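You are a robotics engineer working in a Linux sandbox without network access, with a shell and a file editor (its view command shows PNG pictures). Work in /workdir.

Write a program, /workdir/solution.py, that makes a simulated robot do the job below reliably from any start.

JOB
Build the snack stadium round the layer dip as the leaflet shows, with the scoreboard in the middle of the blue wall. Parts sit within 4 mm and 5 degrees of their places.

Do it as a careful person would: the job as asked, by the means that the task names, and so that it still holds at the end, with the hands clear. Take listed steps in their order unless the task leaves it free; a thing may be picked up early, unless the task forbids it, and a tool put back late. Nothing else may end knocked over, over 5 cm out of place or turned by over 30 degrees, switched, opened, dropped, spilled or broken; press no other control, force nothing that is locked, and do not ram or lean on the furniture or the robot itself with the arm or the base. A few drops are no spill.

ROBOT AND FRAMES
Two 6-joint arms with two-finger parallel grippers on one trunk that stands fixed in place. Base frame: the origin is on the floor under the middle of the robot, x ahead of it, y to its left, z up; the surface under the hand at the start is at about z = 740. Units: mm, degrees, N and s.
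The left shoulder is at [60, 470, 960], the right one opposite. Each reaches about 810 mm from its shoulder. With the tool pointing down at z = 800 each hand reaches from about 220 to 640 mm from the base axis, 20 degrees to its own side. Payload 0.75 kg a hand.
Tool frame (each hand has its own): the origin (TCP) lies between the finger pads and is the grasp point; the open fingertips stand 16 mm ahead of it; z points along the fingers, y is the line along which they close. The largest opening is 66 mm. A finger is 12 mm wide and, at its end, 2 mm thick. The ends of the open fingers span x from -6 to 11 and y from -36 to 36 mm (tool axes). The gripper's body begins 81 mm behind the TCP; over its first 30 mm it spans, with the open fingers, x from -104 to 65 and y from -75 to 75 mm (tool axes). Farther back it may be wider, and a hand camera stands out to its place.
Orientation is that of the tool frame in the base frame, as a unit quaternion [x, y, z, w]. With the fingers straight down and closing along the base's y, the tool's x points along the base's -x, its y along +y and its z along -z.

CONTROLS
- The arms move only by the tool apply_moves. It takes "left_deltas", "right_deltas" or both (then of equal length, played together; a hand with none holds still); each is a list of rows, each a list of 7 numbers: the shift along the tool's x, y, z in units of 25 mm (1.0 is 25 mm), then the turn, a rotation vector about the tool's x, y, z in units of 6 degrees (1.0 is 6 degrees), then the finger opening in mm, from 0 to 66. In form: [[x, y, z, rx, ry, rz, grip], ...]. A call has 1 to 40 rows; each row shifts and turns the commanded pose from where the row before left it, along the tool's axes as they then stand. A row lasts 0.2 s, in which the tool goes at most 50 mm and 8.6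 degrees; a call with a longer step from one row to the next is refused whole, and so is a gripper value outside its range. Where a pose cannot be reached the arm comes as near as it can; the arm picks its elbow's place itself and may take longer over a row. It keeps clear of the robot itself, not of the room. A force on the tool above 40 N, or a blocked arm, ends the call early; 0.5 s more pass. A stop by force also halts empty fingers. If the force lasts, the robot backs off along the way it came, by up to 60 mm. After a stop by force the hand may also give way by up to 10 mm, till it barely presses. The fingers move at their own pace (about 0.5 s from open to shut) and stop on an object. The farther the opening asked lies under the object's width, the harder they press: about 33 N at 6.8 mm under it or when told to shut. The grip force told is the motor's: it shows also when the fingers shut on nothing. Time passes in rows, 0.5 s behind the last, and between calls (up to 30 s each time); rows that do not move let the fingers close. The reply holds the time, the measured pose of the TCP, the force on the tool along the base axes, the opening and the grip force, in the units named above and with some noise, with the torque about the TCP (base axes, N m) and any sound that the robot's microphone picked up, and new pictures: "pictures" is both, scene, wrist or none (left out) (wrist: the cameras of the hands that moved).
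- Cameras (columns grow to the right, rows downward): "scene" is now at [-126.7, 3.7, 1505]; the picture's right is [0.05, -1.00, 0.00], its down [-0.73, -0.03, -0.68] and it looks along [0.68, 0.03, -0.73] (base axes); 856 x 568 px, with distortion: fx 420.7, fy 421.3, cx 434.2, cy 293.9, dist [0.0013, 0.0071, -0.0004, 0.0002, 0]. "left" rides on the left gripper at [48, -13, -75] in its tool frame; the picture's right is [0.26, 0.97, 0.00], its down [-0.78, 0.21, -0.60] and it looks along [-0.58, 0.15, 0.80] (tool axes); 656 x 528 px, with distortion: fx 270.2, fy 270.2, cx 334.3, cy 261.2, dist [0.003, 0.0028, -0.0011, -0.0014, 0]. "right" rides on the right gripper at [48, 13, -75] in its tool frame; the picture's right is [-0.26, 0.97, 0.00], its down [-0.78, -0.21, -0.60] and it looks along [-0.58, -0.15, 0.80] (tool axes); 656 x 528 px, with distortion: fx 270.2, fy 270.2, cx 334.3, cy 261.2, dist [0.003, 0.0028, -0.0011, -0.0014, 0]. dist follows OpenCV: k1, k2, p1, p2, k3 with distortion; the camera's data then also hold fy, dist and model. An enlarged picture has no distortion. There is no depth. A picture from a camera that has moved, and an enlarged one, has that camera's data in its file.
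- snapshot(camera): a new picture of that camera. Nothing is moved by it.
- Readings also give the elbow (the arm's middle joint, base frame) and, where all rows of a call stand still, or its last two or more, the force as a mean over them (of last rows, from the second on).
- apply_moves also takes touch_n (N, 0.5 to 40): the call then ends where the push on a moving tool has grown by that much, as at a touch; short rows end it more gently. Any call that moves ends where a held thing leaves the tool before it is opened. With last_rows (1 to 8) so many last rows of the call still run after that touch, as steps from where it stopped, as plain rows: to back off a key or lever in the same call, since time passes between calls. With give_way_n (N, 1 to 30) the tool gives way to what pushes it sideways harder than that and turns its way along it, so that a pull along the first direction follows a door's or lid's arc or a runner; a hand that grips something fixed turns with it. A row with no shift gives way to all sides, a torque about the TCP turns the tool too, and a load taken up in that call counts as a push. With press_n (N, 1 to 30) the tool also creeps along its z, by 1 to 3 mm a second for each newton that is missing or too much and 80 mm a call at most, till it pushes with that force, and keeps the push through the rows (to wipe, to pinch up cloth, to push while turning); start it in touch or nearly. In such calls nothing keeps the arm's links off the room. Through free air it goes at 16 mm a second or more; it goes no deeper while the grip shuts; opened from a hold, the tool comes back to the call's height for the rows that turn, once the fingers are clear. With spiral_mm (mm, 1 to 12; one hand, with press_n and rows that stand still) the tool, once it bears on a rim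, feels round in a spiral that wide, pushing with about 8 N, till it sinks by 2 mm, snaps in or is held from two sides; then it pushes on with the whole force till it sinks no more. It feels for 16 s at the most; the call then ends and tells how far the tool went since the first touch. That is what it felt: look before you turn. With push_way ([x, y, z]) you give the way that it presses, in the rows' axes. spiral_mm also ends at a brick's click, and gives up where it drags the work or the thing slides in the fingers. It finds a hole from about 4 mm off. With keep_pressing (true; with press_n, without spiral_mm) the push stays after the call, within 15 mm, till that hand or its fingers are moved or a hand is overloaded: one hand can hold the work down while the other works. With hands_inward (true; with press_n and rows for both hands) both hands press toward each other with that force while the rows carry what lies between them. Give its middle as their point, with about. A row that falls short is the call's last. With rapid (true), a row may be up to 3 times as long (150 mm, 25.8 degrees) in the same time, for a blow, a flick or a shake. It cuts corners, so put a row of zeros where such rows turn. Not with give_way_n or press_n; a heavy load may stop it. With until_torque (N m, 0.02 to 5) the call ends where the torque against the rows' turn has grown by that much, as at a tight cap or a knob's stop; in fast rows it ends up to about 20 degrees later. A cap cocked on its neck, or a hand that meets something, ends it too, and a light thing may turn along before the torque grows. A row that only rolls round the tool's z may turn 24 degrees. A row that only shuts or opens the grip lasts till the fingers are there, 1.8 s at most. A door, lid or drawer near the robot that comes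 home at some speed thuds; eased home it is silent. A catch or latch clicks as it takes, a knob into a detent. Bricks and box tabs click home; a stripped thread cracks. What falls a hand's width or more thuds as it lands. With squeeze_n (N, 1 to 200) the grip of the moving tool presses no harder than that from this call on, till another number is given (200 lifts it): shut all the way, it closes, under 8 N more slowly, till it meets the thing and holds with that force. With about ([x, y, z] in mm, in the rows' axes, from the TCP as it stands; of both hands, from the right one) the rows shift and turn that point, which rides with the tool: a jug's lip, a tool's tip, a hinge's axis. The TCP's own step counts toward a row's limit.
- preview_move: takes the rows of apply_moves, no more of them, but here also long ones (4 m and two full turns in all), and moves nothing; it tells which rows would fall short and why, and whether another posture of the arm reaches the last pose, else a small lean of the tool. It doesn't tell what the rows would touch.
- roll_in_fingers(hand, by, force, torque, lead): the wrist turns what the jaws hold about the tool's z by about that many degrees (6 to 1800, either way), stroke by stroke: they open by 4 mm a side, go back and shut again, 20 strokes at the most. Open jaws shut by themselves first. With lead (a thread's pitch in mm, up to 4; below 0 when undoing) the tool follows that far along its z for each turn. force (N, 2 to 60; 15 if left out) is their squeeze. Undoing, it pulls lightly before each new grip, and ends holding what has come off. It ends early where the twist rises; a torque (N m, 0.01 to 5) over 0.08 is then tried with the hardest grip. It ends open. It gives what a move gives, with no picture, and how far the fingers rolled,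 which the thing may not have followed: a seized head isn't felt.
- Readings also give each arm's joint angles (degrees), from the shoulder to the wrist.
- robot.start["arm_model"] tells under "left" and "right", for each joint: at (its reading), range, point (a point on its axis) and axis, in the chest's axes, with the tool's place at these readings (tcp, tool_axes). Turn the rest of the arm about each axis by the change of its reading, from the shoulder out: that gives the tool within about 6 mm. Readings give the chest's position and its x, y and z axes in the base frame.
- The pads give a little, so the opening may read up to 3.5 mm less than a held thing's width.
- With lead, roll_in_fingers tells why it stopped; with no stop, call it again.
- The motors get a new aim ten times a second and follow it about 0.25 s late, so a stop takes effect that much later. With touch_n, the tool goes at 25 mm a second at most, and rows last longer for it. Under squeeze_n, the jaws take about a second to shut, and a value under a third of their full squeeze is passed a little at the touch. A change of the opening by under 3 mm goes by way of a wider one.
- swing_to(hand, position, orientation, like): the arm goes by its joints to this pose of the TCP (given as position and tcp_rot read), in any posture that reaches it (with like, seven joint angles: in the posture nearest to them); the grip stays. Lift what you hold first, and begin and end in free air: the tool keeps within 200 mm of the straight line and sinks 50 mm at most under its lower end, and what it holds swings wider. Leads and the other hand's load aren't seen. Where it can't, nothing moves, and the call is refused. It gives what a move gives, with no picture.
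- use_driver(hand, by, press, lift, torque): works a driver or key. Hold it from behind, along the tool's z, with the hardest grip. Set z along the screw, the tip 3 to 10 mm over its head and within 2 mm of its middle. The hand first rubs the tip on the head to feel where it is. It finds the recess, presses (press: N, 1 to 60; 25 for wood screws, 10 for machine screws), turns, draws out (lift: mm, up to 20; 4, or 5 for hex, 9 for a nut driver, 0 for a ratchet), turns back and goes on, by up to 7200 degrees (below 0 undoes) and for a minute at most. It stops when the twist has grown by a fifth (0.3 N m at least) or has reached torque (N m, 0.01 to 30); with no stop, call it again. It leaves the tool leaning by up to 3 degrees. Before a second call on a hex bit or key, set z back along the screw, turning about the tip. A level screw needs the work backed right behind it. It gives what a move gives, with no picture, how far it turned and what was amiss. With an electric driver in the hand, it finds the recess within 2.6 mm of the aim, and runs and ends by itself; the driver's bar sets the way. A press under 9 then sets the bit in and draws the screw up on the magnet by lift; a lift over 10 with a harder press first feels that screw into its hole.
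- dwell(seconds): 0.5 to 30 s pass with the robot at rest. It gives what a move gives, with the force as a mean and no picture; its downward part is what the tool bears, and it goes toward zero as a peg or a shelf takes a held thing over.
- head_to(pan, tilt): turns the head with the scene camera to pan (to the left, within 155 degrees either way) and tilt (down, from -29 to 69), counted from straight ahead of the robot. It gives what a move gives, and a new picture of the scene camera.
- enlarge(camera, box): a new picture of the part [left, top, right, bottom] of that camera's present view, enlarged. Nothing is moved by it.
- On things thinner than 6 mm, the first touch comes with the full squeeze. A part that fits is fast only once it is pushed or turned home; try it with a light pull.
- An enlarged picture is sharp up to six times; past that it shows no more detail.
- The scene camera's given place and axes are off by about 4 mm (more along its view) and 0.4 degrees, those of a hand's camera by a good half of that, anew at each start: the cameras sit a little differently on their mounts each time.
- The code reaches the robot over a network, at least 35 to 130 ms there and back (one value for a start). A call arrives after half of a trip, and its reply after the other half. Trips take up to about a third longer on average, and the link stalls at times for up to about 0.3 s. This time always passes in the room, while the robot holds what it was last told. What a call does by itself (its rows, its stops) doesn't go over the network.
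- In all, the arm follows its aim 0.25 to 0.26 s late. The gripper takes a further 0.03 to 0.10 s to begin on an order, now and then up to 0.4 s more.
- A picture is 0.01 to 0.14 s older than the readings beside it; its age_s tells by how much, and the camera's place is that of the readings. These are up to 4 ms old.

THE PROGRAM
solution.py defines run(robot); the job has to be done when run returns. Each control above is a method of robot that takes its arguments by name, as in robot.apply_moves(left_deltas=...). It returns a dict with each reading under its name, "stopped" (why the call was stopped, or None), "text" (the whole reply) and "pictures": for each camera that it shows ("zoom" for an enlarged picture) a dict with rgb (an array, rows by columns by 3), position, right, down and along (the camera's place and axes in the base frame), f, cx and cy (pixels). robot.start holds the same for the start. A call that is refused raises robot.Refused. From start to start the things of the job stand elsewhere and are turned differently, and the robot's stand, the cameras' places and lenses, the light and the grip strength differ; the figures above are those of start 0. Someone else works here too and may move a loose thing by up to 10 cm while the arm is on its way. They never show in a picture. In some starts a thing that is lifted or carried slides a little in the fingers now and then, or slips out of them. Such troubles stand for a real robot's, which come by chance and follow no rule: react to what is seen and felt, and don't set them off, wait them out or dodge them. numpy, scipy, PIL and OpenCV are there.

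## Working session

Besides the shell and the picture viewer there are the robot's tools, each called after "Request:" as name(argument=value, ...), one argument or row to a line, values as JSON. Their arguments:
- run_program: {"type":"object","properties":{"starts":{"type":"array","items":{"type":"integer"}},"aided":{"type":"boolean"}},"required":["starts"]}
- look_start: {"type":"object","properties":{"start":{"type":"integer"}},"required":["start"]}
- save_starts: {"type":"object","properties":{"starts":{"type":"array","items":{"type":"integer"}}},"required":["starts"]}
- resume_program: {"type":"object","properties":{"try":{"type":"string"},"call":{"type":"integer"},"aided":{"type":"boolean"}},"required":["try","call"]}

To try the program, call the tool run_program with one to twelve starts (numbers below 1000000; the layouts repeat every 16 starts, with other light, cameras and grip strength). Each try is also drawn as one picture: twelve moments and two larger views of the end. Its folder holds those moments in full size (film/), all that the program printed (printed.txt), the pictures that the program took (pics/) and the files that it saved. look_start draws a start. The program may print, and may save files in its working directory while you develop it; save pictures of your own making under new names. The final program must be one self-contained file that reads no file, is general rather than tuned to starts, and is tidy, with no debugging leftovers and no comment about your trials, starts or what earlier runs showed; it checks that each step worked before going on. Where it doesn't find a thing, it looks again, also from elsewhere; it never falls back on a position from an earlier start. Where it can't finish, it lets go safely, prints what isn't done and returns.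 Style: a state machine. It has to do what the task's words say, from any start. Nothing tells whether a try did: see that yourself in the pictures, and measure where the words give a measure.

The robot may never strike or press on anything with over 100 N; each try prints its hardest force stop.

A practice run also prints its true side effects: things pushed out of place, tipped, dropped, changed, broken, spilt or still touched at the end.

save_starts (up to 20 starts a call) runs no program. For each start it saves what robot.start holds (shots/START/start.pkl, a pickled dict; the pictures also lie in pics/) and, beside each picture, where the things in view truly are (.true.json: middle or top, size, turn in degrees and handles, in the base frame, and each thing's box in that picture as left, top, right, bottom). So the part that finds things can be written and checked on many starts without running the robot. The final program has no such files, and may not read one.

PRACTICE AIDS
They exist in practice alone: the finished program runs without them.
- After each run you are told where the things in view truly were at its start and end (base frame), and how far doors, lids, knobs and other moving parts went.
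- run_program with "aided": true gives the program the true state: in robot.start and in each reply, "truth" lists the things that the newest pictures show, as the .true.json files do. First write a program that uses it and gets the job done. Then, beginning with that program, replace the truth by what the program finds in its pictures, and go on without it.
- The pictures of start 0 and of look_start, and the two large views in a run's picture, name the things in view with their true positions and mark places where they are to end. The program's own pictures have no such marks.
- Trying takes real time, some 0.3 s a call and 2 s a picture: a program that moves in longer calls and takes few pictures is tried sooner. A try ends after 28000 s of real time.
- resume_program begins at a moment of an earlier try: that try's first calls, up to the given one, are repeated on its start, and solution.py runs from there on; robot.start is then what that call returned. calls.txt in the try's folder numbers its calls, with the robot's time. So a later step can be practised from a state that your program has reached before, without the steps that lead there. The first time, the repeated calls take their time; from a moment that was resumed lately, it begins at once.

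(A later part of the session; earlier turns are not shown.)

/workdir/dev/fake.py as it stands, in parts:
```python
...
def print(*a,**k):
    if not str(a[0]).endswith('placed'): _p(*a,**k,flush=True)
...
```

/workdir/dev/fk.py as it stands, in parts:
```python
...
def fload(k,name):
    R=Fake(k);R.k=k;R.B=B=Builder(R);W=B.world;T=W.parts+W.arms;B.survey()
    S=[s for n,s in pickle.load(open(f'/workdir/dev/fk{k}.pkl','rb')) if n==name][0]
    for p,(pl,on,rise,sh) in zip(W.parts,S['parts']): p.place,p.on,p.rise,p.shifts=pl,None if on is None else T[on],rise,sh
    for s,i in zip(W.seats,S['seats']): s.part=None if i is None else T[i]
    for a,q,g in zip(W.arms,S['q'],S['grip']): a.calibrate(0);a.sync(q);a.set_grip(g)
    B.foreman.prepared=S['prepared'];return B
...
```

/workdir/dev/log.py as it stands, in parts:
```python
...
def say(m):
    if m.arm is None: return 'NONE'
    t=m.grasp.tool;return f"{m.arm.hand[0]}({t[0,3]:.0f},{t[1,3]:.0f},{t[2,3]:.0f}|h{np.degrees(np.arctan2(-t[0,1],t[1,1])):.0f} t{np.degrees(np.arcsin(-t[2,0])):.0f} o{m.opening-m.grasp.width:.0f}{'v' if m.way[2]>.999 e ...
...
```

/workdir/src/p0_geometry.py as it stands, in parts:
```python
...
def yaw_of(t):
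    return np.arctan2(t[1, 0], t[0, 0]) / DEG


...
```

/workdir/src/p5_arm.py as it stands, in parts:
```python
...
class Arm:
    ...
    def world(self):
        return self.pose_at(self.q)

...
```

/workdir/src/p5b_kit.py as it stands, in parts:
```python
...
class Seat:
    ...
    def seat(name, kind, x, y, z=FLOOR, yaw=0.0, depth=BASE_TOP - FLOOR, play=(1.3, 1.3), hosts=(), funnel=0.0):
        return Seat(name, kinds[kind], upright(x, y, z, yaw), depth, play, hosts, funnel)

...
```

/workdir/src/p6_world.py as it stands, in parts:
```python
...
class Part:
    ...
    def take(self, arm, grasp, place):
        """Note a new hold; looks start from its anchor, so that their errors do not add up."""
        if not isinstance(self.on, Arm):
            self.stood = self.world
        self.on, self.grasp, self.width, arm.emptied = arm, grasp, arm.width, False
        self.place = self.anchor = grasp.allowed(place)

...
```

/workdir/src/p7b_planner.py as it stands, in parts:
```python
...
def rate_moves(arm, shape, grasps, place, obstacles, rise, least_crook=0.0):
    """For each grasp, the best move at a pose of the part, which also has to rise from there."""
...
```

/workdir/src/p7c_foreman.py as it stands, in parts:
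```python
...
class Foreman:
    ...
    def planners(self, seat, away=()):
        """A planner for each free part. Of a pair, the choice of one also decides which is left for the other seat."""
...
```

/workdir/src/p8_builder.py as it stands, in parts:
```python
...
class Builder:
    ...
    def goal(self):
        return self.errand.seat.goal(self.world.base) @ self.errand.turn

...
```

```bash
cd /workdir/dev; export OMP_NUM_THREADS=1; grep -v "^   !!" fo/a15 | sed 's/!!.*//' | grep . | cut -c1-200; cat > t.py <<'E'
from fk import *
B=fload(15,'right pennant');W=B.world;F=B.foreman;seat=W.next_seat
print(seat.name,seat.goal(W.base)[:2,3],W.base.world[:2,3],yaw_of(W.base.world))
for p in W.known:
    if p.on is None: print(p.name,p.world[:2,3].round(),round(yaw_of(p.world)))
P=F.planners(seat)[0];p=P.part
for a in W.arms:
    print(a.hand,'puts',[say(m) for m in sorted(P.puts[a],key=lambda m:m.cost)[:6]])
    print(a.hand,'takes',[say(m) for m in sorted(rate_moves(a,p.shape,p.kind.grasps,p.world,P.obstacles,p.rise),key=lambda m:m.cost)[:6]])
for k in(1,2): print(say(P.take(k)))
E
SEED=115 python3 t.py
```

```text
start 15
    72 corner post[351. 157.]->aside [12s] l(0,0,46|h-0 t-0 o16v)0.0  [2s] l(0,0,46|h-0 t-0 o16v)0.1 (array([310., 150.]), 0) 
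   103 base[528. -13.]->drag[-44. -10.  -5.] [0s] l(60,-125,31|h180 t-40 o16v)0.6     
   130 corner post[717. 124.]->aside [2s] l(-4,1,78|h-20 t55 o16v)7.6 pinch [2s] l(-3,0,78|h-0 t55 o16v)0.1 (array([400., 650.]), 135) 
   174 scoreboard[726. 269.]->aside [3s] l(26,8,49|h-120 t35 o16z)14.5 pinch    
   197 dip dish[ 407. -334.]->dip dish [1s] r(-72,0,57|h-90 t-0 o16v)1.0  [0s] r(-72,0,57|h-90 t-0 o16v)2.3  
   229 blue tray[ 587. -334.]->blue tray [1s] r(-45,0,43|h-0 t30 o10v)10.9  [0s] r(-45,0,43|h-0 t30 o4z)4.7     
   266 red tray[ 520. -342.]->red tray [2s] r(0,0,39|h-0 t10 o16z)4.7  [0s] r(0,0,39|h-0 t10 o4v)4.0     
   298 white tray[ 668. -267.]->drag[-85. -31.   0.] [2s] r(0,3,41|h180 t-19 o14v)3.3 pinch 
   327 white tray[ 583. -298.]->white tray [6s] r(-15,0,33|h180 t-30 o16v)14.0  [0s] l(30,0,39|h180 t40 o16z)13.6  [0s] l(30,0,39|h180 t40 o16v)1.9  
   390 black tray[ 668. -395.]->black tray [1s] r(-15,0,39|h-0 t30 o16z)3.0  [0s] r(-15,0,39|h-0 t30 o10v)1.5  
   429 goal post[440. 234.]->left goal post [5s] l(0,25,82|h-90 t20 o16z)3.4  [0s] l(0,25,82|h-90 t20 o16v)2.5  
   470 goal post[536. 231.]->right goal post [2s] l(0,-25,82|h-90 t-0 o16v)15.6     
[0s] r(0,25,82|h-90 t60 o16z)14.8     
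[0s] r(0,25,82|h-90 t60 o16v)3.2  
   530 corner post[441. 529.]->far left corner post [2s] l(0,0,60|h-90 t30 o16z)2.8  [0s] l(0,0,60|h-90 t30 o10z)2.4     
   572 corner post[310. 150.]->far right corner post [2s] r(0,0,46|h90 t30 o16z)0.4  [0s] r(0,0,46|h90 t30 o16v)0.0  
   618 corner post[400. 650.]->near right corner post [3s] l(0,0,46|h-0 t50 o16z)2.0  [0s] l(0,0,46|h-0 t50 o16v)1.5     
   669 corner post[358. 265.]->near left corner post [1s] l(0,0,46|h-0 t20 o16v)0.1  [0s] l(0,0,46|h-0 t20 o16v)0.0  
   709 blue wall[556. 430.]->blue wall [0s] l(0,0,50|h180 t-10 o10z)20.8     
[0s] r(100,0,58|h180 t30 o16z)19.8  [0s] r(100,0,58|h180 t30 o16v)6.8  
   770 red wall[558. 466.]->red wall [1s] l(0,0,58|h180 t10 o16z)1.0     
[0s] l(0,0,58|h180 t10 o16v)0.0     
   812 white wall[554. 394.]->left white wall [26s] l(0,0,58|h180 t10 o16v)1.2  [0s] l(0,0,58|h180 t10 o16v)0.0  
   847 white wall[552. 358.]->right white wall [10s] l(40,0,50|h-0 t-20 o16z)14.5  [0s] r(-40,0,58|h-0 t30 o16z)12.6  [0s] r(-40,0,58|h-0 t30 o16v)1.1  
   919 scoreboard[744. 280.]->scoreboard [0s] l(14,0,36|h180 t40 o16v)14.6     
[0s] r(-28,0,47|h-0 t55 o16z)13.8     
[0s] r(-28,0,47|h-0 t55 o16z)2.0  
   983 pennant[602. 226.]->left pennant [2s] l(0,0,55|h-0 t60 o16z)8.5  [0s] l(0,0,55|h-0 t60 o16v)7.0  CHOOSE: no pennant can be brought to its place
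CHOOSE: no pennant can be brought to its place
== 15 seats 17 sim 1028 calls 469 pics 443 cpu 105
right pennant [ 590.22 -192.01] [482.8  -20.46] -94.30814665655902
base [483. -20.] -94
leaflet [ 736. -275.] -92
holder [521. 229.] 178
pennant [651. 223.] -93
left puts ['NONE', 'NONE', 'NONE', 'NONE', 'NONE', 'NONE']
left takes ['l(0,0,46|h90 t60 o10z)5.3', 'NONE', 'NONE', 'NONE', 'NONE', 'NONE']
right puts ['r(0,0,55|h-0 t30 o16z)0.0', 'r(0,0,55|h-0 t40 o16v)0.2', 'r(0,0,55|h-0 t20 o16z)0.3', 'r(0,0,55|h-0 t50 o16v)0.5', 'r(0,0,55|h-0 t60 o16v)1.0', 'r(0,0,55|h-0 t70 o16v)1.7']
right takes ['NONE', 'NONE', 'NONE', 'NONE', 'NONE', 'NONE']
NONE
NONE
```

```bash
cd /workdir; ls; wc -l src/*.py; cat src/p7c_foreman.py
```

```text
dev
lay.py
pics
runs
shots
solution.py
src
start0
v
    96 src/p0_geometry.py
   119 src/p1_shapes.py
   131 src/p2_parts.py
   298 src/p3_vision.py
    92 src/p3b_search.py
    98 src/p4_kinematics.py
    95 src/p4b_gripper.py
   298 src/p5_arm.py
   195 src/p5b_kit.py
   408 src/p6_world.py
   105 src/p7_motion.py
   177 src/p7b_planner.py
   261 src/p7c_foreman.py
    39 src/p7d_aiming.py
   590 src/p8_builder.py
  3002 total
# ---------------------------------------------------------------------------
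# Errands: what to do next, so that every part and every seat is within reach
# ---------------------------------------------------------------------------

EASY = 5.0
WORTH_A_DRAG = 6.0
PULLS = (24.0, 36.0, 45.0)
TUGS = [turn_about(2, heading * DEG) @ X * pull for pull in (90, 70, 45) for heading in (180, 200, 160, 220, 140)]
SITE = np.array([box(185, 142, (0, BASE_TOP)), box(179, 136, (0, 160))])
SPARE_SPOTS = np.array([(x, y, 0.0) for x in range(250, 581, 15) for y in range(-500, 651, 25)])


@dataclass
class Errand:
    """A part to be taken by a move, and then seated, dragged to an end pose, or else put aside."""
    part: Part
    move: Move
    seat: Seat = None
    planner: Planner = None
    passes: int = 0
    end: np.ndarray = None
    turn: np.ndarray = None
    held: Grasp = None
    hold: np.ndarray = None
    routes: int = 0
    misses: int = 0
    slope: float = 0.0
    lesson: float = 0.0
    offset: tuple = (0.0, 0.0)


def dragged(part, point, pull):
    """Where a flat part ends when one of its points is pulled over the table till its middle has gone that far."""
    lever = carry(part.world, point) * (1, 1, 0) - part.world[:3, 3] * (1, 1, 0)
    size = 0.27 * np.linalg.norm(np.ptp(part.shape.bounds, axis=0)[:2])
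    turn = np.cross(lever, pull) / (size ** 2 + lever @ lever)
    shift = pull - np.cross(turn, lever)
    return nudged(part.world, np.r_[shift, turn] * np.linalg.norm(pull) / np.linalg.norm(shift))


class Foreman:
    def __init__(self, world):
        self.world = world
        self.reserved = []
        self.base_plan = None
        self.prepared = False

    def next_errand(self, seat):
        """An errand on the way to filling a seat, or None if there is no way."""
        errand = None if self.prepared else self.base_errand() or self.stranded_errand()
        self.prepared = errand is None
        if errand:
            return errand
        world, planners = self.world, self.planners(seat)
        fair = 2 * EASY + min((planner.least_cost for planner in planners), default=0)
        if fair == np.inf:
            return self.unblocking(seat) or self.uncovering(seat)
        if seat.kind.pinches:
            errand = self.delivery(planners, 0, fair)
            if not errand and seat.kind.count == 1:
                errand = self.delivery(planners, 1, fair + HANDOVER_COST)
            for part in sorted(world.free(seat.kind), key=lambda part: (part.shifts, abs(part.world[1, 3] - world.base.world[1, 3]))):
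                errand = errand or self.fetching(part)
        return errand or self.delivery(planners, 1) or self.delivery(planners, 2) or self.tugging(seat) or self.unblocking(seat)

    def planners(self, seat, away=()):
        """A planner for each free part. Of a pair, the choice of one also decides which is left for the other seat."""
        world, last = self.world, self.last_seat(seat.kind)
        planners = [Planner(world, seat, world.obstacles([part, *away]), part) for part in world.free(seat.kind)]
        if seat.kind.count == len(planners) == 2 and last is not seat:
            for planner, other in zip(planners, planners[::-1]):
                planner.aftermath = min(Planner(world, last, self.foreseen(last), other.part).take(1).cost, 60)
        return planners

    def unblocking(self, seat):
        """Put aside a small part that stands in the way of a delivery."""
        small = [part for part in self.small_parts if part.kind is not seat.kind]
        ideal = small and self.delivery(self.planners(seat, small), 2)
        if not ideal:
            return None
        self.reserved += ideal.move.swept
        return self.fetching(min(small, key=lambda part: Solids(ideal.move.swept).gap(part.shape.solid, part.world)[0]))

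    def uncovering(self, seat):
        """Draw the holder back if it, or what stands in it, keeps the hands from a seat."""
        holder = self.world.holder
        cost, end = min(((Planner(self.world, seat, obstacles).least_cost, end) for end, obstacles in self.holder_shifts()),
                        key=lambda option: option[0], default=(np.inf, None))
        return self.handling(holder, holder.kind.grasps, end) if cost < np.inf else None

    def holder_shifts(self):
        """The poses that the holder can be drawn back to, each with the large obstacles as they would then stand."""
        world, holder = self.world, self.world.holder
        if holder.place is None or holder.shifts:
            return
        group = [holder, *world.riders(holder)]
        others = Solids(world.things(self.small_parts + group) + [(SITE, world.base.world)])
        for pull in PULLS:
            shift = -pull * holder.world[:3, 0] * np.sign(holder.world[0, 0])
            moved = [(part.shape.solid, shifted(part.world, shift)) for part in group]
            if min(others.gap(*solid)[0] for solid in moved) > 3:
                yield shifted(holder.world, shift), world.obstacles(self.small_parts + group) + moved

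    def delivery(self, planners, passes, limit=np.inf):
        """The cheapest errand that takes one of some parts to the seat, with so many handovers at most."""
        best = None
        for planner in planners:
            move = planner.take(passes, limit - planner.aftermath)
            if move.cost + planner.aftermath < limit:
                best, limit = Errand(planner.part, move, planner.seat, planner, passes), move.cost + planner.aftermath
        return best

    def foreseen(self, seat, site=None, away=()):
        """What will stand about when a seat's turn comes, less the free parts of its own kind."""
        world, base = self.world, self.world.base
        site = base.world if site is None else site
        earlier = world.seats[:world.seats.index(seat)]
        used = [part for part in world.known if any(part.kind is other.kind for other in (*earlier, seat))]
        built = [(other.kind.shape.solid, site @ other.place) for other in earlier]
        return world.obstacles([base, *used, *away]) + [(base.shape.solid, site)] + built

    def last_seat(self, kind):
        return [seat for seat in self.world.seats if seat.kind is kind][-1]

    @property
    def small_parts(self):
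        return [part for part in self.world.known if part.kind.pinches and part.on is None]

    # Bringing the far seats within reach

    def awkwardness(self, place, limit=np.inf):
        """How hard the far seats would be to fill if the base stood at this place."""
        world, total = self.world, 0.0
        for seat in reversed([seat for seat in world.seats if seat.place[1, 3] > 0]):
            moved = replace(seat, place=inverse(world.base.world) @ place @ seat.place)
            total += min(Planner(world, moved, self.foreseen(seat, place, self.small_parts)).least_cost, 100)
            if total >= limit:
                break
        return total

    def plan_base(self):
        """The grasps and the end pose for drawing the base nearer, if that is worth while."""
        world, base = self.world, self.world.base
        others = Solids(world.things([base, *self.small_parts]))
        best, plan = self.awkwardness(base.world) - WORTH_A_DRAG, ()
        for pull, x in itertools.product(PULLS, (0, 60, -60)):
            grasps = [grasp for grasp in base.kind.grasps if grasp.tool[0, 3] == x]
            end = dragged(base, grasps[0].tool[:3, 3], -pull * X)
            if best > 0 and others.gap(SITE, end)[0] > 4:
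                cost = self.awkwardness(end, best)
                if cost < best:
                    best, plan = cost - 1, (grasps, end)
        return plan

    def base_errand(self):
        if self.base_plan is None:
            self.base_plan = self.plan_base()
        return self.handling(self.world.base, *self.base_plan) if self.base_plan and not self.world.base.shifts else None

    # Bringing the far parts within reach

    def stranded_errand(self):
        """Fetch a part that the growing stadium would cut off."""
        for part in sorted(self.small_parts, key=lambda part: part.place[0, 3]):
            seat = self.last_seat(part.kind)
            later = self.grip(part, part.kind.grasps, self.foreseen(seat))
            errand = later.cost > EASY and self.fetching(part)
            if errand:
                return errand
        return None

    def tugging(self, seat):
        """Draw a tray nearer that stands too far off to be lifted."""
        world = self.world
        part = next((part for part in world.free(seat.kind) if part.kind.tugs and part.on is None and part.shifts < 3), None)
        if part is None:
            return None
        others, obstacles, rated = Solids(world.things([part])), world.obstacles([part]), []
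        for shift in TUGS:
            way = shifted(part.world, np.outer(np.linspace(0, 1, 9), shift))
            gaps = others.gap(part.shape.solid, way)
            if gaps.min() > min(4, gaps[0] - 0.5):
                takes = [move for arm in world.arms for move in rate_moves(arm, part.shape, part.kind.grasps, way[-1], obstacles, part.rise)]
                rated.append((min(cheapest(takes).cost, 100) + closeness(gaps[-1] / 2), way[-1]))
        errands = (self.handling(part, part.kind.tugs, end) for _, end in sorted(rated, key=lambda entry: entry[0]))
        return next(filter(None, errands), None)

    def fetching(self, part, depth=0):
        """Put a small part aside, after drawing the holder back if it is in the hand's way."""
        world, holder = self.world, self.world.holder
        if part not in self.small_parts or part.shifts > 1 or depth > 2:
            return None
        grasps = part.kind.grasps + part.kind.pinches
        best, end = self.grip(part, grasps, world.obstacles(self.small_parts)).cost, None
        for place, obstacles in self.holder_shifts():
            cost = self.grip(part, grasps, obstacles).cost if best > EASY else best
            if cost < best - 3:
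                best, end = cost, place
        return end is not None and self.handling(holder, holder.kind.grasps, end, depth) or self.handling(part, grasps, None, depth)

    def grip(self, part, grasps, obstacles, end=None):
        """The best move to take a part, or to drag it to an end pose and leave it there."""
        riding = [rider.shape.solid for rider in self.world.riders(part)]
        staying = [(boxes, place) for boxes, place in obstacles if not any(boxes is solid for solid in riding)]
        moves = []
        for arm in self.world.arms:
            taking = rate_moves(arm, part.shape, grasps, part.world, obstacles, part.rise * (end is None))
            leaving = taking if end is None else rate_moves(arm, part.shape, grasps, end, staying, 0)
            moves += [replace(move, cost=max(move.cost, last.cost) + part.holding(arm, move.grasp))
                      for move, last in zip(taking, leaving) if move.arm and last.arm]
        return cheapest(moves)

    def handling(self, part, grasps, end=None, depth=0):
        """The errand to drag a part or put it aside, or one that first clears the way for that."""
        world = self.world
        small = [other for other in self.small_parts if other is not part]
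        ideal, actual = (self.grip(part, grasps, world.obstacles([part, *away]), end) for away in (small, []))
        if not ideal.arm:
            return None
        places = [part.world] if end is None else [part.world, end]
        swept = [solid for place in places for solid in replace(ideal, place=place).swept]
        run_over = [] if end is None else [other for other in small if Solids(solids_of([other])).gap(part.shape.solid, end)[0] < 8]
        if not run_over and actual.cost <= ideal.cost + 2:
            return Errand(part, actual, end=end)
        self.reserved += swept + [(part.shape.solid, places[-1])]
        nearest = min(run_over or small, key=lambda other: Solids(swept).gap(other.shape.solid, other.world)[0])
        return self.fetching(nearest, depth + 1) or (Errand(part, actual, end=end) if actual.arm and not run_over else None)

    def spare_move(self, part, arm, held):
        """Where a hand can leave a part on the table so that it is easy to take on to its seat."""
        world = self.world
        seat = world.next_seat
        seat, detour = (seat, 3 * EASY) if seat.kind is part.kind else (self.last_seat(part.kind), 3 * EASY / part.kind.count)
        radius = np.abs(part.shape.bounds[:, :2]).max()
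        spots = SPARE_SPOTS[world.bare(SPARE_SPOTS, 0.5 * radius + 12)]
        places = shifted(upright(z=TABLE), spots)[:, None] @ np.array([upright(yaw=yaw) for yaw in range(0, 360, 15)])
        gaps = Solids(world.things([part]) + self.reserved).gap(part.shape.solid, places)
        room = Solids(world.obstacles([part])).gap(hand_boxes(held.width + 2 * PLAYS[1], arm.side), places @ held.tool)
        crowding = (closeness((gaps - 8) / 2) + closeness(room)).reshape(places.shape[:2])
        planner = Planner(world, seat, self.foreseen(seat))
        bounds = {taker: planner.holding[taker] + np.minimum(planner.finish[taker], detour) for taker in world.arms}
        wanted = {taker: np.argsort(bounds[taker])[:24] for taker in world.arms}
        bounds = {taker: bounds[taker][wanted[taker]] for taker in world.arms}
        costs = crowding + arm.strain(places @ held.tool) + np.min(
            [taker.strain(places @ part.kind.grasps[index].tool) + bound
             for taker in world.arms for index, bound in zip(wanted[taker], bounds[taker])], axis=0).clip(max=50)
        options = [(row, column) for row in range(len(spots)) for column in np.argsort(costs[row])[:4]]
        best = Move()
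        for option in sorted(options, key=costs.__getitem__)[:200]:
            if costs[option] >= best.cost - GOOD_ENOUGH:
                break
            place = places[option]
            move = rate_moves(arm, part.shape, [held], place, world.obstacles([part]), LIFT)[0]
            if move.arm:
                obstacles = planner.obstacles + solids_of([other for other in world.free(part.kind) if other is not part])
                again = min(taking.cost + bound for taker in world.arms for taking, bound in zip(rate_moves(
                    taker, part.shape, [part.kind.grasps[index] for index in wanted[taker]], place, obstacles, part.rise), bounds[taker]))
                best = cheapest([best, replace(move, cost=move.cost + crowding[option] + min(again, 50))])
        return best
```

```bash
cd /workdir/dev; cat t.py; cat fk.py; cat mk.sh; cat var.py
```

```text
from fk import *
B=fload(15,'right pennant');W=B.world;F=B.foreman;seat=W.next_seat
print(seat.name,seat.goal(W.base)[:2,3],W.base.world[:2,3],yaw_of(W.base.world))
for p in W.known:
    if p.on is None: print(p.name,p.world[:2,3].round(),round(yaw_of(p.world)))
P=F.planners(seat)[0];p=P.part
for a in W.arms:
    print(a.hand,'puts',[say(m) for m in sorted(P.puts[a],key=lambda m:m.cost)[:6]])
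    print(a.hand,'takes',[say(m) for m in sorted(rate_moves(a,p.shape,p.kind.grasps,p.world,P.obstacles,p.rise),key=lambda m:m.cost)[:6]])
for k in(1,2): print(say(P.take(k)))
"""fake with snapshots: fk.py start  -> saves state at each CHOOSE; load(k,i) restores"""
from fake import *
import copy
def snap(B):
    W=B.world;T=W.parts+W.arms;ix=lambda t:None if t is None else T.index(t)
    return dict(parts=[(p.place,ix(p.on),p.rise,p.shifts) for p in W.parts],seats=[ix(s.part) for s in W.seats],q=[a.q.copy() for a in W.arms],grip=[a.grip for a in W.arms],prepared=B.foreman.prepared)
def fload(k,name):
    R=Fake(k);R.k=k;R.B=B=Builder(R);W=B.world;T=W.parts+W.arms;B.survey()
    S=[s for n,s in pickle.load(open(f'/workdir/dev/fk{k}.pkl','rb')) if n==name][0]
    for p,(pl,on,rise,sh) in zip(W.parts,S['parts']): p.place,p.on,p.rise,p.shifts=pl,None if on is None else T[on],rise,sh
    for s,i in zip(W.seats,S['seats']): s.part=None if i is None else T[i]
    for a,q,g in zip(W.arms,S['q'],S['grip']): a.calibrate(0);a.sync(q);a.set_grip(g)
    B.foreman.prepared=S['prepared'];return B
if __name__=='__main__':
  old=Builder.choose;SN=[]
  def choose(s):
    SN.append((s.world.next_seat and s.world.next_seat.name,snap(s)));pickle.dump(SN,open(f'/workdir/dev/fk{s.robot.k}.pkl','wb'))
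    return old(s) if s.setbacks<2 else State.DONE
  Builder.choose=choose
  rec=Builder.recover
  Builder.recover=lambda s:rec(s) if s.setbacks<2 else State.DONE
  for k in map(int,sys.argv[1:]):
    SN.clear();R=Fake(k);R.k=k;R.B=B=Builder(R);t=time.time();print('start',k,end='')
    try: B.run()
    except Exception: traceback.print_exc()
    print(f'\n== {k} seats {sum(s.part is not None for s in B.world.seats)} sim {R.t:.0f} calls {R.calls} pics {R.pics} cpu {time.time()-t:.0f}')
#!/bin/bash
cd /workdir; cat src/p*.py "$@" > solution.py
G.stop=lambda B,name:name in('choose','recover','back_off') and (B.setbacks>=6 or time.time()-G.t0>9000)
```

```bash
cd /workdir; cat src/p7b_planner.py src/p7d_aiming.py src/p5b_kit.py
```

```text
# ---------------------------------------------------------------------------
# Planning: which hand takes a part, by which grasp, and where the other takes it over
# ---------------------------------------------------------------------------

LEAST_GAP = 0.3
PLAYS = (8.0, 5.0, 3.0, 2.0)
WAY_OUT = np.array([0.0, 12, 26, 45, 70])
LIFT = 12.0
HANDOVER_COST = 10.0
GOOD_ENOUGH = 0.7
HANDOVER_SPOTS = np.array([(x, y, 0.0) for x in (350, 430) for y in (-90, 0, 90)])
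LEVEL_TURNS = turn_about(2, np.arange(0, 360, 10) * DEG)
ANY_TURNS = np.array([turn_about(2, yaw * DEG) @ turn_about(1, lean * DEG) @ turn_about(2, spin)
                      for lean, count in ((0, 1), (25, 6), (50, 8), (75, 12), (100, 12), (125, 8))
                      for spin in np.arange(count) * 2 * np.pi / count for yaw in range(0, 360, 20)])


def closeness(gap):
    """The cost of passing things at this gap."""
    return np.where(gap < LEAST_GAP, np.inf, (np.maximum(8 - gap, 0) / 3) ** 2 + 6 * np.maximum(1.5 - gap, 0))


@dataclass
class Move:
    """A hand takes or leaves a part at a pose, with this opening, coming or going along this way."""
    cost: float = np.inf
    arm: Arm = None
    grasp: Grasp = None
    place: np.ndarray = None
    opening: float = WIDEST
    way: np.ndarray = None

    @property
    def tool(self):
        return self.place @ self.grasp.tool

    def backed(self, distance):
        return shifted(self.tool, self.way * distance)

    def resembles(self, arm, grasp):
        return arm is self.arm and max(gap_between(grasp.tool, self.grasp.tool)) < 12

    @property
    def swept(self):
        return [(hand_boxes(self.opening, self.arm.side), self.backed(distance)) for distance in WAY_OUT]


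def cheapest(moves):
    return min(moves, key=lambda move: move.cost, default=Move())


def rate_moves(arm, shape, grasps, place, obstacles, rise, least_crook=0.0):
    """For each grasp, the best move at a pose of the part, which also has to rise from there."""
    moves = [Move() for _ in grasps]
    tools = place @ np.array([grasp.tool for grasp in grasps])
    effort = np.maximum(arm.strain(tools, least_crook), arm.strain(shifted_each(tools, Z * rise)))
    effort[lowest(body_boxes(arm.side), tools) < TABLE + 25] = np.inf
    others, everything = Solids(obstacles), Solids([*obstacles, (shape.solid, place)])
    widths = [(grasp.width, (grasp.squared or grasp).width) for grasp in grasps]
    for width, last in set(widths):
        live = np.flatnonzero(np.isfinite(effort) & [pair == (width, last) for pair in widths])
        shut = hand_boxes(last, arm.side)
        live = live[others.gap(shut, tools[live]) >= LEAST_GAP]
        rising = least_gap(others, shut, tools[live], Z, np.linspace(0, rise, 4))
        for play, ways in itertools.product(PLAYS, (np.tile(Z, (len(live), 1)), -tools[live, :3, 2])):
            opening = min(width + 2 * play, WIDEST)
            gaps = np.minimum(rising, least_gap(everything, hand_boxes(opening, arm.side), tools[live], ways, WAY_OUT))
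            costs = closeness(gaps) + np.maximum(effort[live], arm.strain(shifted_each(tools[live], ways * 45)))
            for index, cost, way in zip(live, costs, ways):
                if cost < moves[index].cost:
                    moves[index] = Move(cost, arm, grasps[index], place, opening, way)
    return moves


def shifted_each(tools, shifts):
    result = tools.copy()
    result[:, :3, 3] += shifts
    return result


def least_gap(solids, boxes, tools, ways, distances):
    return np.min([solids.gap(boxes, shifted_each(tools, ways * distance)) for distance in distances], axis=0)


class Planner:
    """The cheapest ways into one seat, for a part or for any of its kind."""

    def __init__(self, world, seat, obstacles, part=None):
        self.world, self.seat, self.kind, self.obstacles = world, seat, seat.kind, obstacles
        self.part = part or Part(self.kind)
        self.aftermath = 0.0
        self.puts = {arm: self.rate_puts(arm, self.kind.grasps) for arm in world.arms}
        self.holding = {arm: np.array([self.part.holding(arm, grasp) for grasp in self.kind.grasps]) for arm in world.arms}
        self.finish = {arm: np.array([move.cost for move in self.puts[arm]]) for arm in world.arms}

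    def rate_puts(self, arm, grasps):
        goal, crook = self.seat.goal(self.world.base), max(FINE_CROOK, CROOK_PER_KG * self.kind.mass)
        options = [rate_moves(arm, self.kind.shape, grasps, goal @ upright(yaw=yaw), self.obstacles, self.seat.depth + LIFT, crook)
                   for yaw in range(0, 360, self.kind.period)]
        return [replace(move, cost=move.cost + self.part.guiding(arm, grasp))
                for grasp, move in zip(grasps, map(cheapest, zip(*options)))]

    def least_costs(self, arm, passes):
        """For each grasp, a lower bound on the cost from holding the part to having it seated."""
        onward = HANDOVER_COST + self.least_costs(self.world.other(arm), passes - 1).min() if passes else np.inf
        return self.holding[arm] + np.minimum(self.finish[arm], onward)

    @property
    def least_cost(self):
        return min(self.least_costs(arm, 0).min() for arm in self.world.arms)

    def take(self, passes, limit=np.inf):
        """The best way to pick the part up, with the cost of all that follows."""
        part, options = self.part, []
        for arm in self.world.arms:
            moves = rate_moves(arm, part.shape, self.kind.grasps, part.world, self.obstacles, part.rise)
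            options += [(move.cost + bound, move, put)
                        for move, bound, put in zip(moves, self.least_costs(arm, passes), self.puts[arm]) if move.arm]
        best = Move()
        for bound, move, put in sorted(options, key=lambda option: option[0])[:80]:
            limit = min(limit, best.cost - GOOD_ENOUGH)
            if bound >= limit:
                break
            spent = move.cost + part.holding(move.arm, move.grasp)
            rest = self.onward(move.arm, move.grasp, put, passes, limit - spent)
            best = cheapest([best, replace(move, cost=spent + rest.cost)])
        return best

    def onward(self, giver, held, put, passes, limit=np.inf):
        """From a hold: to put the part in its seat, or the other hand's move to take it over."""
        if not passes:
            return put
        best, taker = put, self.world.other(giver)
        bounds = HANDOVER_COST + self.least_costs(taker, passes - 1)
        live = np.flatnonzero(bounds < min(best.cost, limit))
        crowding = self.crowding(giver, held, taker, [self.kind.grasps[index] for index in live])
        for bound, index, crowded in sorted(zip(bounds[live] + crowding, live, crowding))[:30 // passes ** 2]:
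            if bound >= min(best.cost, limit):
                break
            move = self.meeting(giver, held, taker, self.kind.grasps[index])
            spent = HANDOVER_COST + crowded + move.cost + self.holding[taker][index]
            if spent < min(best.cost, limit):
                rest = self.onward(taker, move.grasp, self.puts[taker][index], passes - 1, min(best.cost, limit) - spent)
                best = cheapest([best, replace(move, cost=spent + rest.cost)])
        return best

    def crowding(self, giver, held, taker, grasps):
        """The cost of both hands being on the part, while one comes and the other goes."""
        if not grasps:
            return np.zeros(0)
        tools = np.array([grasp.tool for grasp in grasps])
        staying = Solids([(hand_boxes(held.width, giver.side), held.tool)])
        coming = least_gap(staying, hand_boxes(max(grasp.width for grasp in grasps) + 2 * PLAYS[0], taker.side),
                           tools, -tools[:, :3, 2], WAY_OUT)
        going = Solids([(hand_boxes(held.width + 2 * PLAYS[0], giver.side), held.tool @ pose(-Z * way)) for way in WAY_OUT])
        return closeness(np.minimum(coming, going.gap(hand_boxes(min(grasp.width for grasp in grasps), taker.side), tools)) - 2)

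    def meeting(self, giver, held, taker, grasp):
        """The best pose of the part in the air between the two hands."""
        turns = LEVEL_TURNS if self.kind.level else ANY_TURNS
        turns = turns[(turns @ (grasp.tool - held.tool)[:3, 2])[:, 1] * giver.side > 0.6]
        places = np.tile(np.eye(4), (len(turns), len(HANDOVER_SPOTS), 1, 1))
        places[..., :3, :3] = turns[:, None]
        places[..., :3, 3] = HANDOVER_SPOTS - (turns @ (held.tool + grasp.tool)[:3, 3] / 2)[:, None]
        places = places.reshape(-1, 4, 4)
        if not len(places):
            return Move()
        hand = hand_boxes(WIDEST)
        places[:, 2, 3] += self.world.headroom + 3 - np.min(
            [lowest(hand, places @ held.tool), lowest(hand, places @ grasp.tool), lowest(self.kind.shape.solid, places)], axis=0)
        costs = giver.strain(places @ held.tool) + (1 - places[:, 2, 2]) + np.maximum(
            taker.strain(places @ grasp.tool), taker.strain(places @ grasp.tool @ pose(-Z * WAY_OUT[-1])))
        costs += np.maximum(giver.strain(places @ held.tool @ pose(-Z * WAY_OUT[-1])) - 1, 0)
        place = places[np.argmin(costs)]
        return Move(costs.min(), taker, grasp, place, min(grasp.width + 2 * PLAYS[0], WIDEST), -(place @ grasp.tool)[:3, 2])


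# ---------------------------------------------------------------------------
# Aiming a held part at its socket
# ---------------------------------------------------------------------------

TRIMMING_JOINTS = [list(joints) for count in (1, 2, 3) for joints in itertools.combinations((0, 2, 3, 4, 5), count)]
DICE = np.random.default_rng(0).normal(size=(300, 6))


class Aiming:
    """Where a part's foot would cross the rim if the shoulder alone let it down, in parts of the socket's play."""

    def __init__(self, part, seat, aim):
        arm, foot, small = part.on, part.sole, 1e-3

        def placed(q):
            return inverse(aim) @ arm.pose_at(q) @ part.place

        q, nod = arm.q, np.eye(6)[SHOULDER] * small
        q = q + nod * (seat.rim - placed(q)[2, 3]) / (placed(q + nod) - placed(q))[2, 3]
        offsets = carry(placed(q), foot) - foot
        slopes = np.array([carry(placed(q + step), foot) - foot - offsets for step in np.eye(6) * small]) / small
        arc = slopes[SHOULDER] / slopes[SHOULDER, :, 2:]
        crossing = (offsets - arc * (offsets[:, 2:] - seat.rim))[:, :2]
        self.misses = (crossing / seat.play).ravel()
        self.slopes = ((slopes - arc * slopes[..., 2:])[..., :2] / seat.play).reshape(6, -1)
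        self.miss = np.abs(self.misses).max()
        self.far = np.abs(crossing).max() > 3.5 or lean_of(placed(q)) > 1.3 or abs(yaw_of(placed(q))) > 1.8

    def correction(self):
        """The change of a few joints that is most likely to line the part up, given how they scatter."""
        options = []
        for joints in TRIMMING_JOINTS:
            slopes, change = self.slopes[joints], np.zeros(6)
            change[joints] = np.linalg.solve(slopes @ slopes.T + np.eye(len(joints)) * (0.5 / DEG) ** 2, -slopes @ self.misses)
            outcomes = self.misses + (change + DICE * SCATTER * np.where(change, 1, 0.6)) @ self.slopes
            options.append((np.mean(1 / (1 + (np.abs(outcomes).max(1) / 0.6) ** 6)), change))
        return max(options, key=lambda option: option[0])[1]


# ---------------------------------------------------------------------------
# The kit: kinds of parts, how to hold them, and the seats that the leaflet shows
# ---------------------------------------------------------------------------

SEATED_RANGE = np.r_[1.5, 1.5, 2.0, np.array([1.2, 1.2, 3.0]) * DEG]


@dataclass(eq=False)
class Grasp:
    """The tool's pose on a part, and how poorly it holds the part and guides it into a seat.

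    A pinch is a skew grasp that should turn a standing part till it is held by the squared one.
    A part that is held by a rod may spin about it by some degrees."""
    tool: np.ndarray
    width: float
    holding: float
    guiding: float
    squared: object = None
    spin: float = 0.0

    def allowed(self, place):
        """The nearest pose of the part in the hand that flat pads allow."""
        nominal, (x, _, z) = inverse(self.tool), carry(place, self.tool[:3, 3])
        pitch = np.arctan2(place[0, 2], place[2, 2]) - np.arctan2(nominal[0, 2], nominal[2, 2])
        flat = pose((x, 0, z), rotation(Y * pitch)) @ nominal
        rod = pose(self.tool[:3, 3])
        return flat @ rod @ upright(yaw=yaw_of(inverse(flat) @ place) * bool(self.spin)) @ inverse(rod)


@dataclass(eq=False)
class Kind:
    name: str
    shape: Shape
    period: float
    count: int = 1
    grasps: list = field(default_factory=list)
    pinches: list = field(default_factory=list)
    tugs: list = field(default_factory=list)
    foot: float = 0.0
    first_yaw: float = 0.0
    mass: float = 0.03
    level: bool = False
    loose: bool = True
    lying: list = field(default_factory=list)
    beside: list = field(default_factory=list)

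    def guesses(self, finder, area=TABLE_AREA):
        return finder.guesses(self.shape, upright(z=self.foot, yaw=self.first_yaw), self.period, 4 + 2 * self.count, area)

    def add_grasps(self, spots, headings, tilts, width, best_tilt=25.0, spin=0.0):
        """Spots are a point, its cost for holding and its cost for guiding."""
        own = Solids([(self.shape.solid, np.eye(4))])
        for (point, holding, guiding), heading, tilt in itertools.product(spots, headings, tilts):
            tool = pose(point, tool_turn(heading, tilt))
            if own.gap(finger_boxes(width + 3), tool)[0] > 1 and own.gap(body_boxes(), tool)[0] > 5:
                blind = max(0.0, best_tilt - 10 - tilt) / 10
                self.grasps.append(Grasp(tool, width, holding + (tilt / 70) ** 2,
                                         guiding + blind + ((tilt - best_tilt) / 35) ** 2, spin=spin))
        return self

    def skewed(self, tool, cost, squared):
        """A list of the skew grasp that is centred on what lies between the fingers; empty if that is too wide."""
        body = np.stack(np.meshgrid(*(np.linspace(low, high, 15) for low, high in self.shape.bounds.T)), -1).reshape(-1, 3)
        between = finger_boxes(0)[:len(FINGER_CUTS) - 1] + [(-2, -99, 0), (2, 99, 2)]
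        points = carry(inverse(tool), body)
        across = points[inside(between, points), 1]
        grasp = Grasp(tool @ pose(Y * (across.min() + across.max()) / 2), 4 * np.ceil(np.ptp(across) / 4), cost, 0, squared)
        return [grasp] * bool(grasp.width <= WIDEST - 14)

    def add_pinches(self, spots, skews, width):
        """Pinches with the fingertips, for parts that stand too far off to be grasped squarely.

        Spots are a point for the fingertips and the heading of a square grasp."""
        for (point, heading), skew, tilt, spin in itertools.product(spots, skews, range(15, 70, 10), (0, 180)):
            square, tool = (pose(point, tool_turn(heading + turn, tilt)) @ upright(z=-14, yaw=spin) for turn in (0, skew))
            self.pinches += self.skewed(tool, 3 + (skew / 20) ** 2, Grasp(square, width, 2, 2))
        return self

    def add_tugs(self, points, width):
        """Grasps that lean across the part; they reach farther, but only serve to drag it."""
        for point, heading, tilt, lean in itertools.product(points, (0, 180), (-20, 0, 20), range(-20, 21, 5)):
            square, tool = (pose(point, turn_about(0, turn * DEG) @ tool_turn(heading, tilt)) for turn in (0, lean))
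            self.tugs += self.skewed(tool, (lean / 10) ** 2 + (point[0] / 30) ** 2, Grasp(square, width, 0, 0))
        return self


@dataclass(eq=False)
class Seat:
    """A place on the base or on other seats' parts, with the depth of its socket and the play along x and y.

    The top of the socket may be a funnel that is wider than the rest. The slack is how far off along x the part may end."""
    name: str
    kind: Kind
    place: np.ndarray
    depth: float
    play: tuple
    hosts: tuple = ()
    funnel: float = 0.0
    slack: float = 4.0
    part: object = None

    @property
    def rim(self):
        return self.depth - self.funnel

    def restrain(self):
        """Keep what is believed about the seated part within what its socket allows."""
        part, period = self.part, self.kind.period
        true = self.place @ upright(yaw=period * round(yaw_of(inverse(self.place) @ part.place) / period))
        part.place = nudged(true, np.clip(twist_between(true, part.place), -SEATED_RANGE, SEATED_RANGE))

    def goal(self, base):
        """Where the part belongs, given how the base and the hosts stand."""
        goal = base.world @ self.place
        if not self.hosts or any(host.part is None for host in self.hosts):
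            return goal
        level = self.place[2, 3] + self.rim
        tops = [carry(inverse(goal) @ host.part.world, Z * (level - host.place[2, 3])) for host in self.hosts]
        x, y, _ = np.mean(tops, 0)
        if len(tops) == 2:
            dx, dy, _ = tops[1] - tops[0]
            return goal @ upright(x, y, 0, np.arctan(dy / dx) / DEG)
        if self.funnel:
            return goal @ upright(x, y)
        return goal @ upright(0, y, 0, wrapped(yaw_of(inverse(goal) @ self.hosts[0].part.world), 180))


def make_kinds():
    flat, tilts, steep = (0, 180), range(-40, 61, 10), range(-60, 81, 10)
    kinds = [Kind("base", base_shape(), 180, loose=False).add_grasps(
        [((x, -125, 31), 0, 0) for x in (-60, 0, 60)], flat, tilts, 34)]
    kinds.append(Kind("leaflet", leaflet_shape(), 70, first_yaw=-125, loose=False))
    kinds.append(Kind("holder", holder_shape(), 180, loose=False).add_grasps(
        [((x, 0, 25), 0, 0) for x in (-125, -50, 32, 90, 125)], flat, tilts, 32))
    kinds.append(Kind("dip dish", dish_shape(), 180, mass=0.3, level=True).add_grasps(
        [((s * 72.5, 0, 57), 0, 0) for s in (-1, 1)], (90, 270), tilts, 5, 10))
    for colour, half, filling in (("red", 95, None), ("blue", 95, None), ("black", 50, "green"), ("white", 50, "orange")):
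        spots = [((x, 0, z), (x / 35) ** 2 + cost, 0) for x in np.arange(-60, 61, 15) if abs(x) < half - 18
                 for z, cost in ((33, 0), (39, 0.7), (43, 2))]
        kinds.append(Kind(colour + " tray", tray_shape(colour, half, filling), 180, mass=half / 800, level=True)
                     .add_grasps(spots, flat, tilts, 46, 10).add_tugs([(x, 0, 42) for x in (-25, 0, 25)], 46))
    kinds.append(Kind("corner post", post_shape(), 90, 4).add_grasps(
        [((0, 0, 36), 0, 0.3), ((0, 0, 46), 0, 0), ((0, 0, 60), 0.2, 0.8), ((0, 0, 74), 0.4, 2)], range(0, 360, 90), steep, 26)
        .add_pinches([(carry(upright(yaw=turn), (8, 0, 70)), turn) for turn in range(0, 360, 90)], range(-40, 41, 10), 26))
    kinds.append(Kind("goal post", goal_shape(), 180, 2, foot=5)
                 .add_grasps([((0, 0, 72), 0, 0), ((0, 0, 52), 0.8, 0.3)], (90, 270), steep, 8, spin=3)
                 .add_grasps([((0, s * 25, 82), 0.8, 2) for s in (-1, 1)], (90, 270), steep, 6)
                 .add_grasps([((0, s * 28.2, 107), 2, np.inf) for s in (-1, 1)], (90, 270), steep, 6, spin=5))
    kinds.append(Kind("pennant", pennant_shape(), 360, 2, foot=4)
                 .add_grasps([((0, 0, 34), 0.3, 5), ((0, 0, 46), 0, 0.3), ((0, 0, 55), 0, 0)],
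                             range(0, 360, 30), range(-40, 111, 10), 5, spin=4)
                 .add_grasps([((0, 0, 86), 0, 2)], flat, steep, 5, spin=3))
    for colour, half, count in (("white", 112, 2), ("blue", 155, 1), ("red", 155, 1)):
        spots = [((x, 0, z), (x / 75) ** 2 + cost, (x / 45) ** 2) for x in np.arange(-120, 121, 20) if abs(x) < half - 20
                 for z, cost in ((50, 0), (58, 1))]
        kinds.append(Kind(colour + " wall", wall_shape(colour, half), 180, count, foot=6, mass=half / 2000)
                     .add_grasps(spots, flat, tilts, 6, 10))
    kinds.append(Kind("scoreboard", board_shape(), 180).add_grasps(
        [((x, 0, z), (x / 35) ** 2 + cost, (x / 35) ** 2) for x in range(-42, 43, 14) for z, cost in ((36, 0), (47, 0.5))],
        flat, range(-40, 76, 5), 18)
        .add_pinches([((-s * 23, 0, 38), 90 - 90 * s) for s in (-1, 1)], range(-60, 61, 10), 18))
    kinds = {kind.name: kind for kind in kinds}
    for name, sockets in (("goal post", (-98, -2)), ("pennant", (65, 115))):
        kinds[name].beside = [("holder", upright(yaw=turn) @ upright(x, 0, kinds[name].foot, -90))
                              for x in sockets for turn in (0, 180)]
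    for colour in ("white", "blue", "red"):
        kinds[colour + " wall"].beside = [("wall", upright(y=y)) for y in (-72, -36, 36, 72)]
    return kinds


def make_seats(kinds):
    """The seats in the leaflet's order; the base's x points to the right and its y away."""
    def seat(name, kind, x, y, z=FLOOR, yaw=0.0, depth=BASE_TOP - FLOOR, play=(1.3, 1.3), hosts=(), funnel=0.0):
        return Seat(name, kinds[kind], upright(x, y, z, yaw), depth, play, hosts, funnel)

    sides, ends = {-1: "left", 1: "right"}, {1: "far", -1: "near"}
    seats = [seat("dip dish", "dip dish", 0, 0),
             seat("blue tray", "blue tray", 0, SIDE_TRAY_AT), seat("red tray", "red tray", 0, -SIDE_TRAY_AT),
             seat("white tray", "white tray", -END_TRAY_AT, 0, yaw=90),
             seat("black tray", "black tray", END_TRAY_AT, 0, yaw=90)]
    seats += [seat(f"{side} goal post", "goal post", s * GOAL_AT, 0, play=(0.7, 0.7)) for s, side in sides.items()]
    posts = {(s, t): seat(f"{ends[t]} {sides[s]} corner post", "corner post", s * POST_AT[0], t * POST_AT[1], play=(0.7, 0.7))
             for s, t in ((-1, 1), (1, 1), (1, -1), (-1, -1))}
    slot = dict(z=BASE_TOP, depth=FLOOR + 84 - BASE_TOP, play=(0.9, 1.8), funnel=5.0)
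    walls = [seat(f"{colour} wall", f"{colour} wall", 0, t * POST_AT[1], hosts=(posts[-1, t], posts[1, t]), **slot)
             for t, colour in ((1, "blue"), (-1, "red"))]
    walls += [seat(f"{side} white wall", "white wall", s * POST_AT[0], 0, yaw=90, hosts=(posts[s, -1], posts[s, 1]), **slot)
              for s, side in sides.items()]
    board = seat("scoreboard", "scoreboard", 0, POST_AT[1], BASE_TOP + 64.5 - 14, depth=14, play=(1.8, 1.0), hosts=(walls[0],))
    board.slack = 2.3
    pennants = [seat(f"{side} pennant", "pennant", s * POST_AT[0], POST_AT[1], FLOOR + 79 - 20, 90 + 90 * s, 25, (0.5, 0.5),
                     (posts[s, 1],), 5.0) for s, side in sides.items()]
    return [*seats, *posts.values(), *walls, board, *pennants]
```

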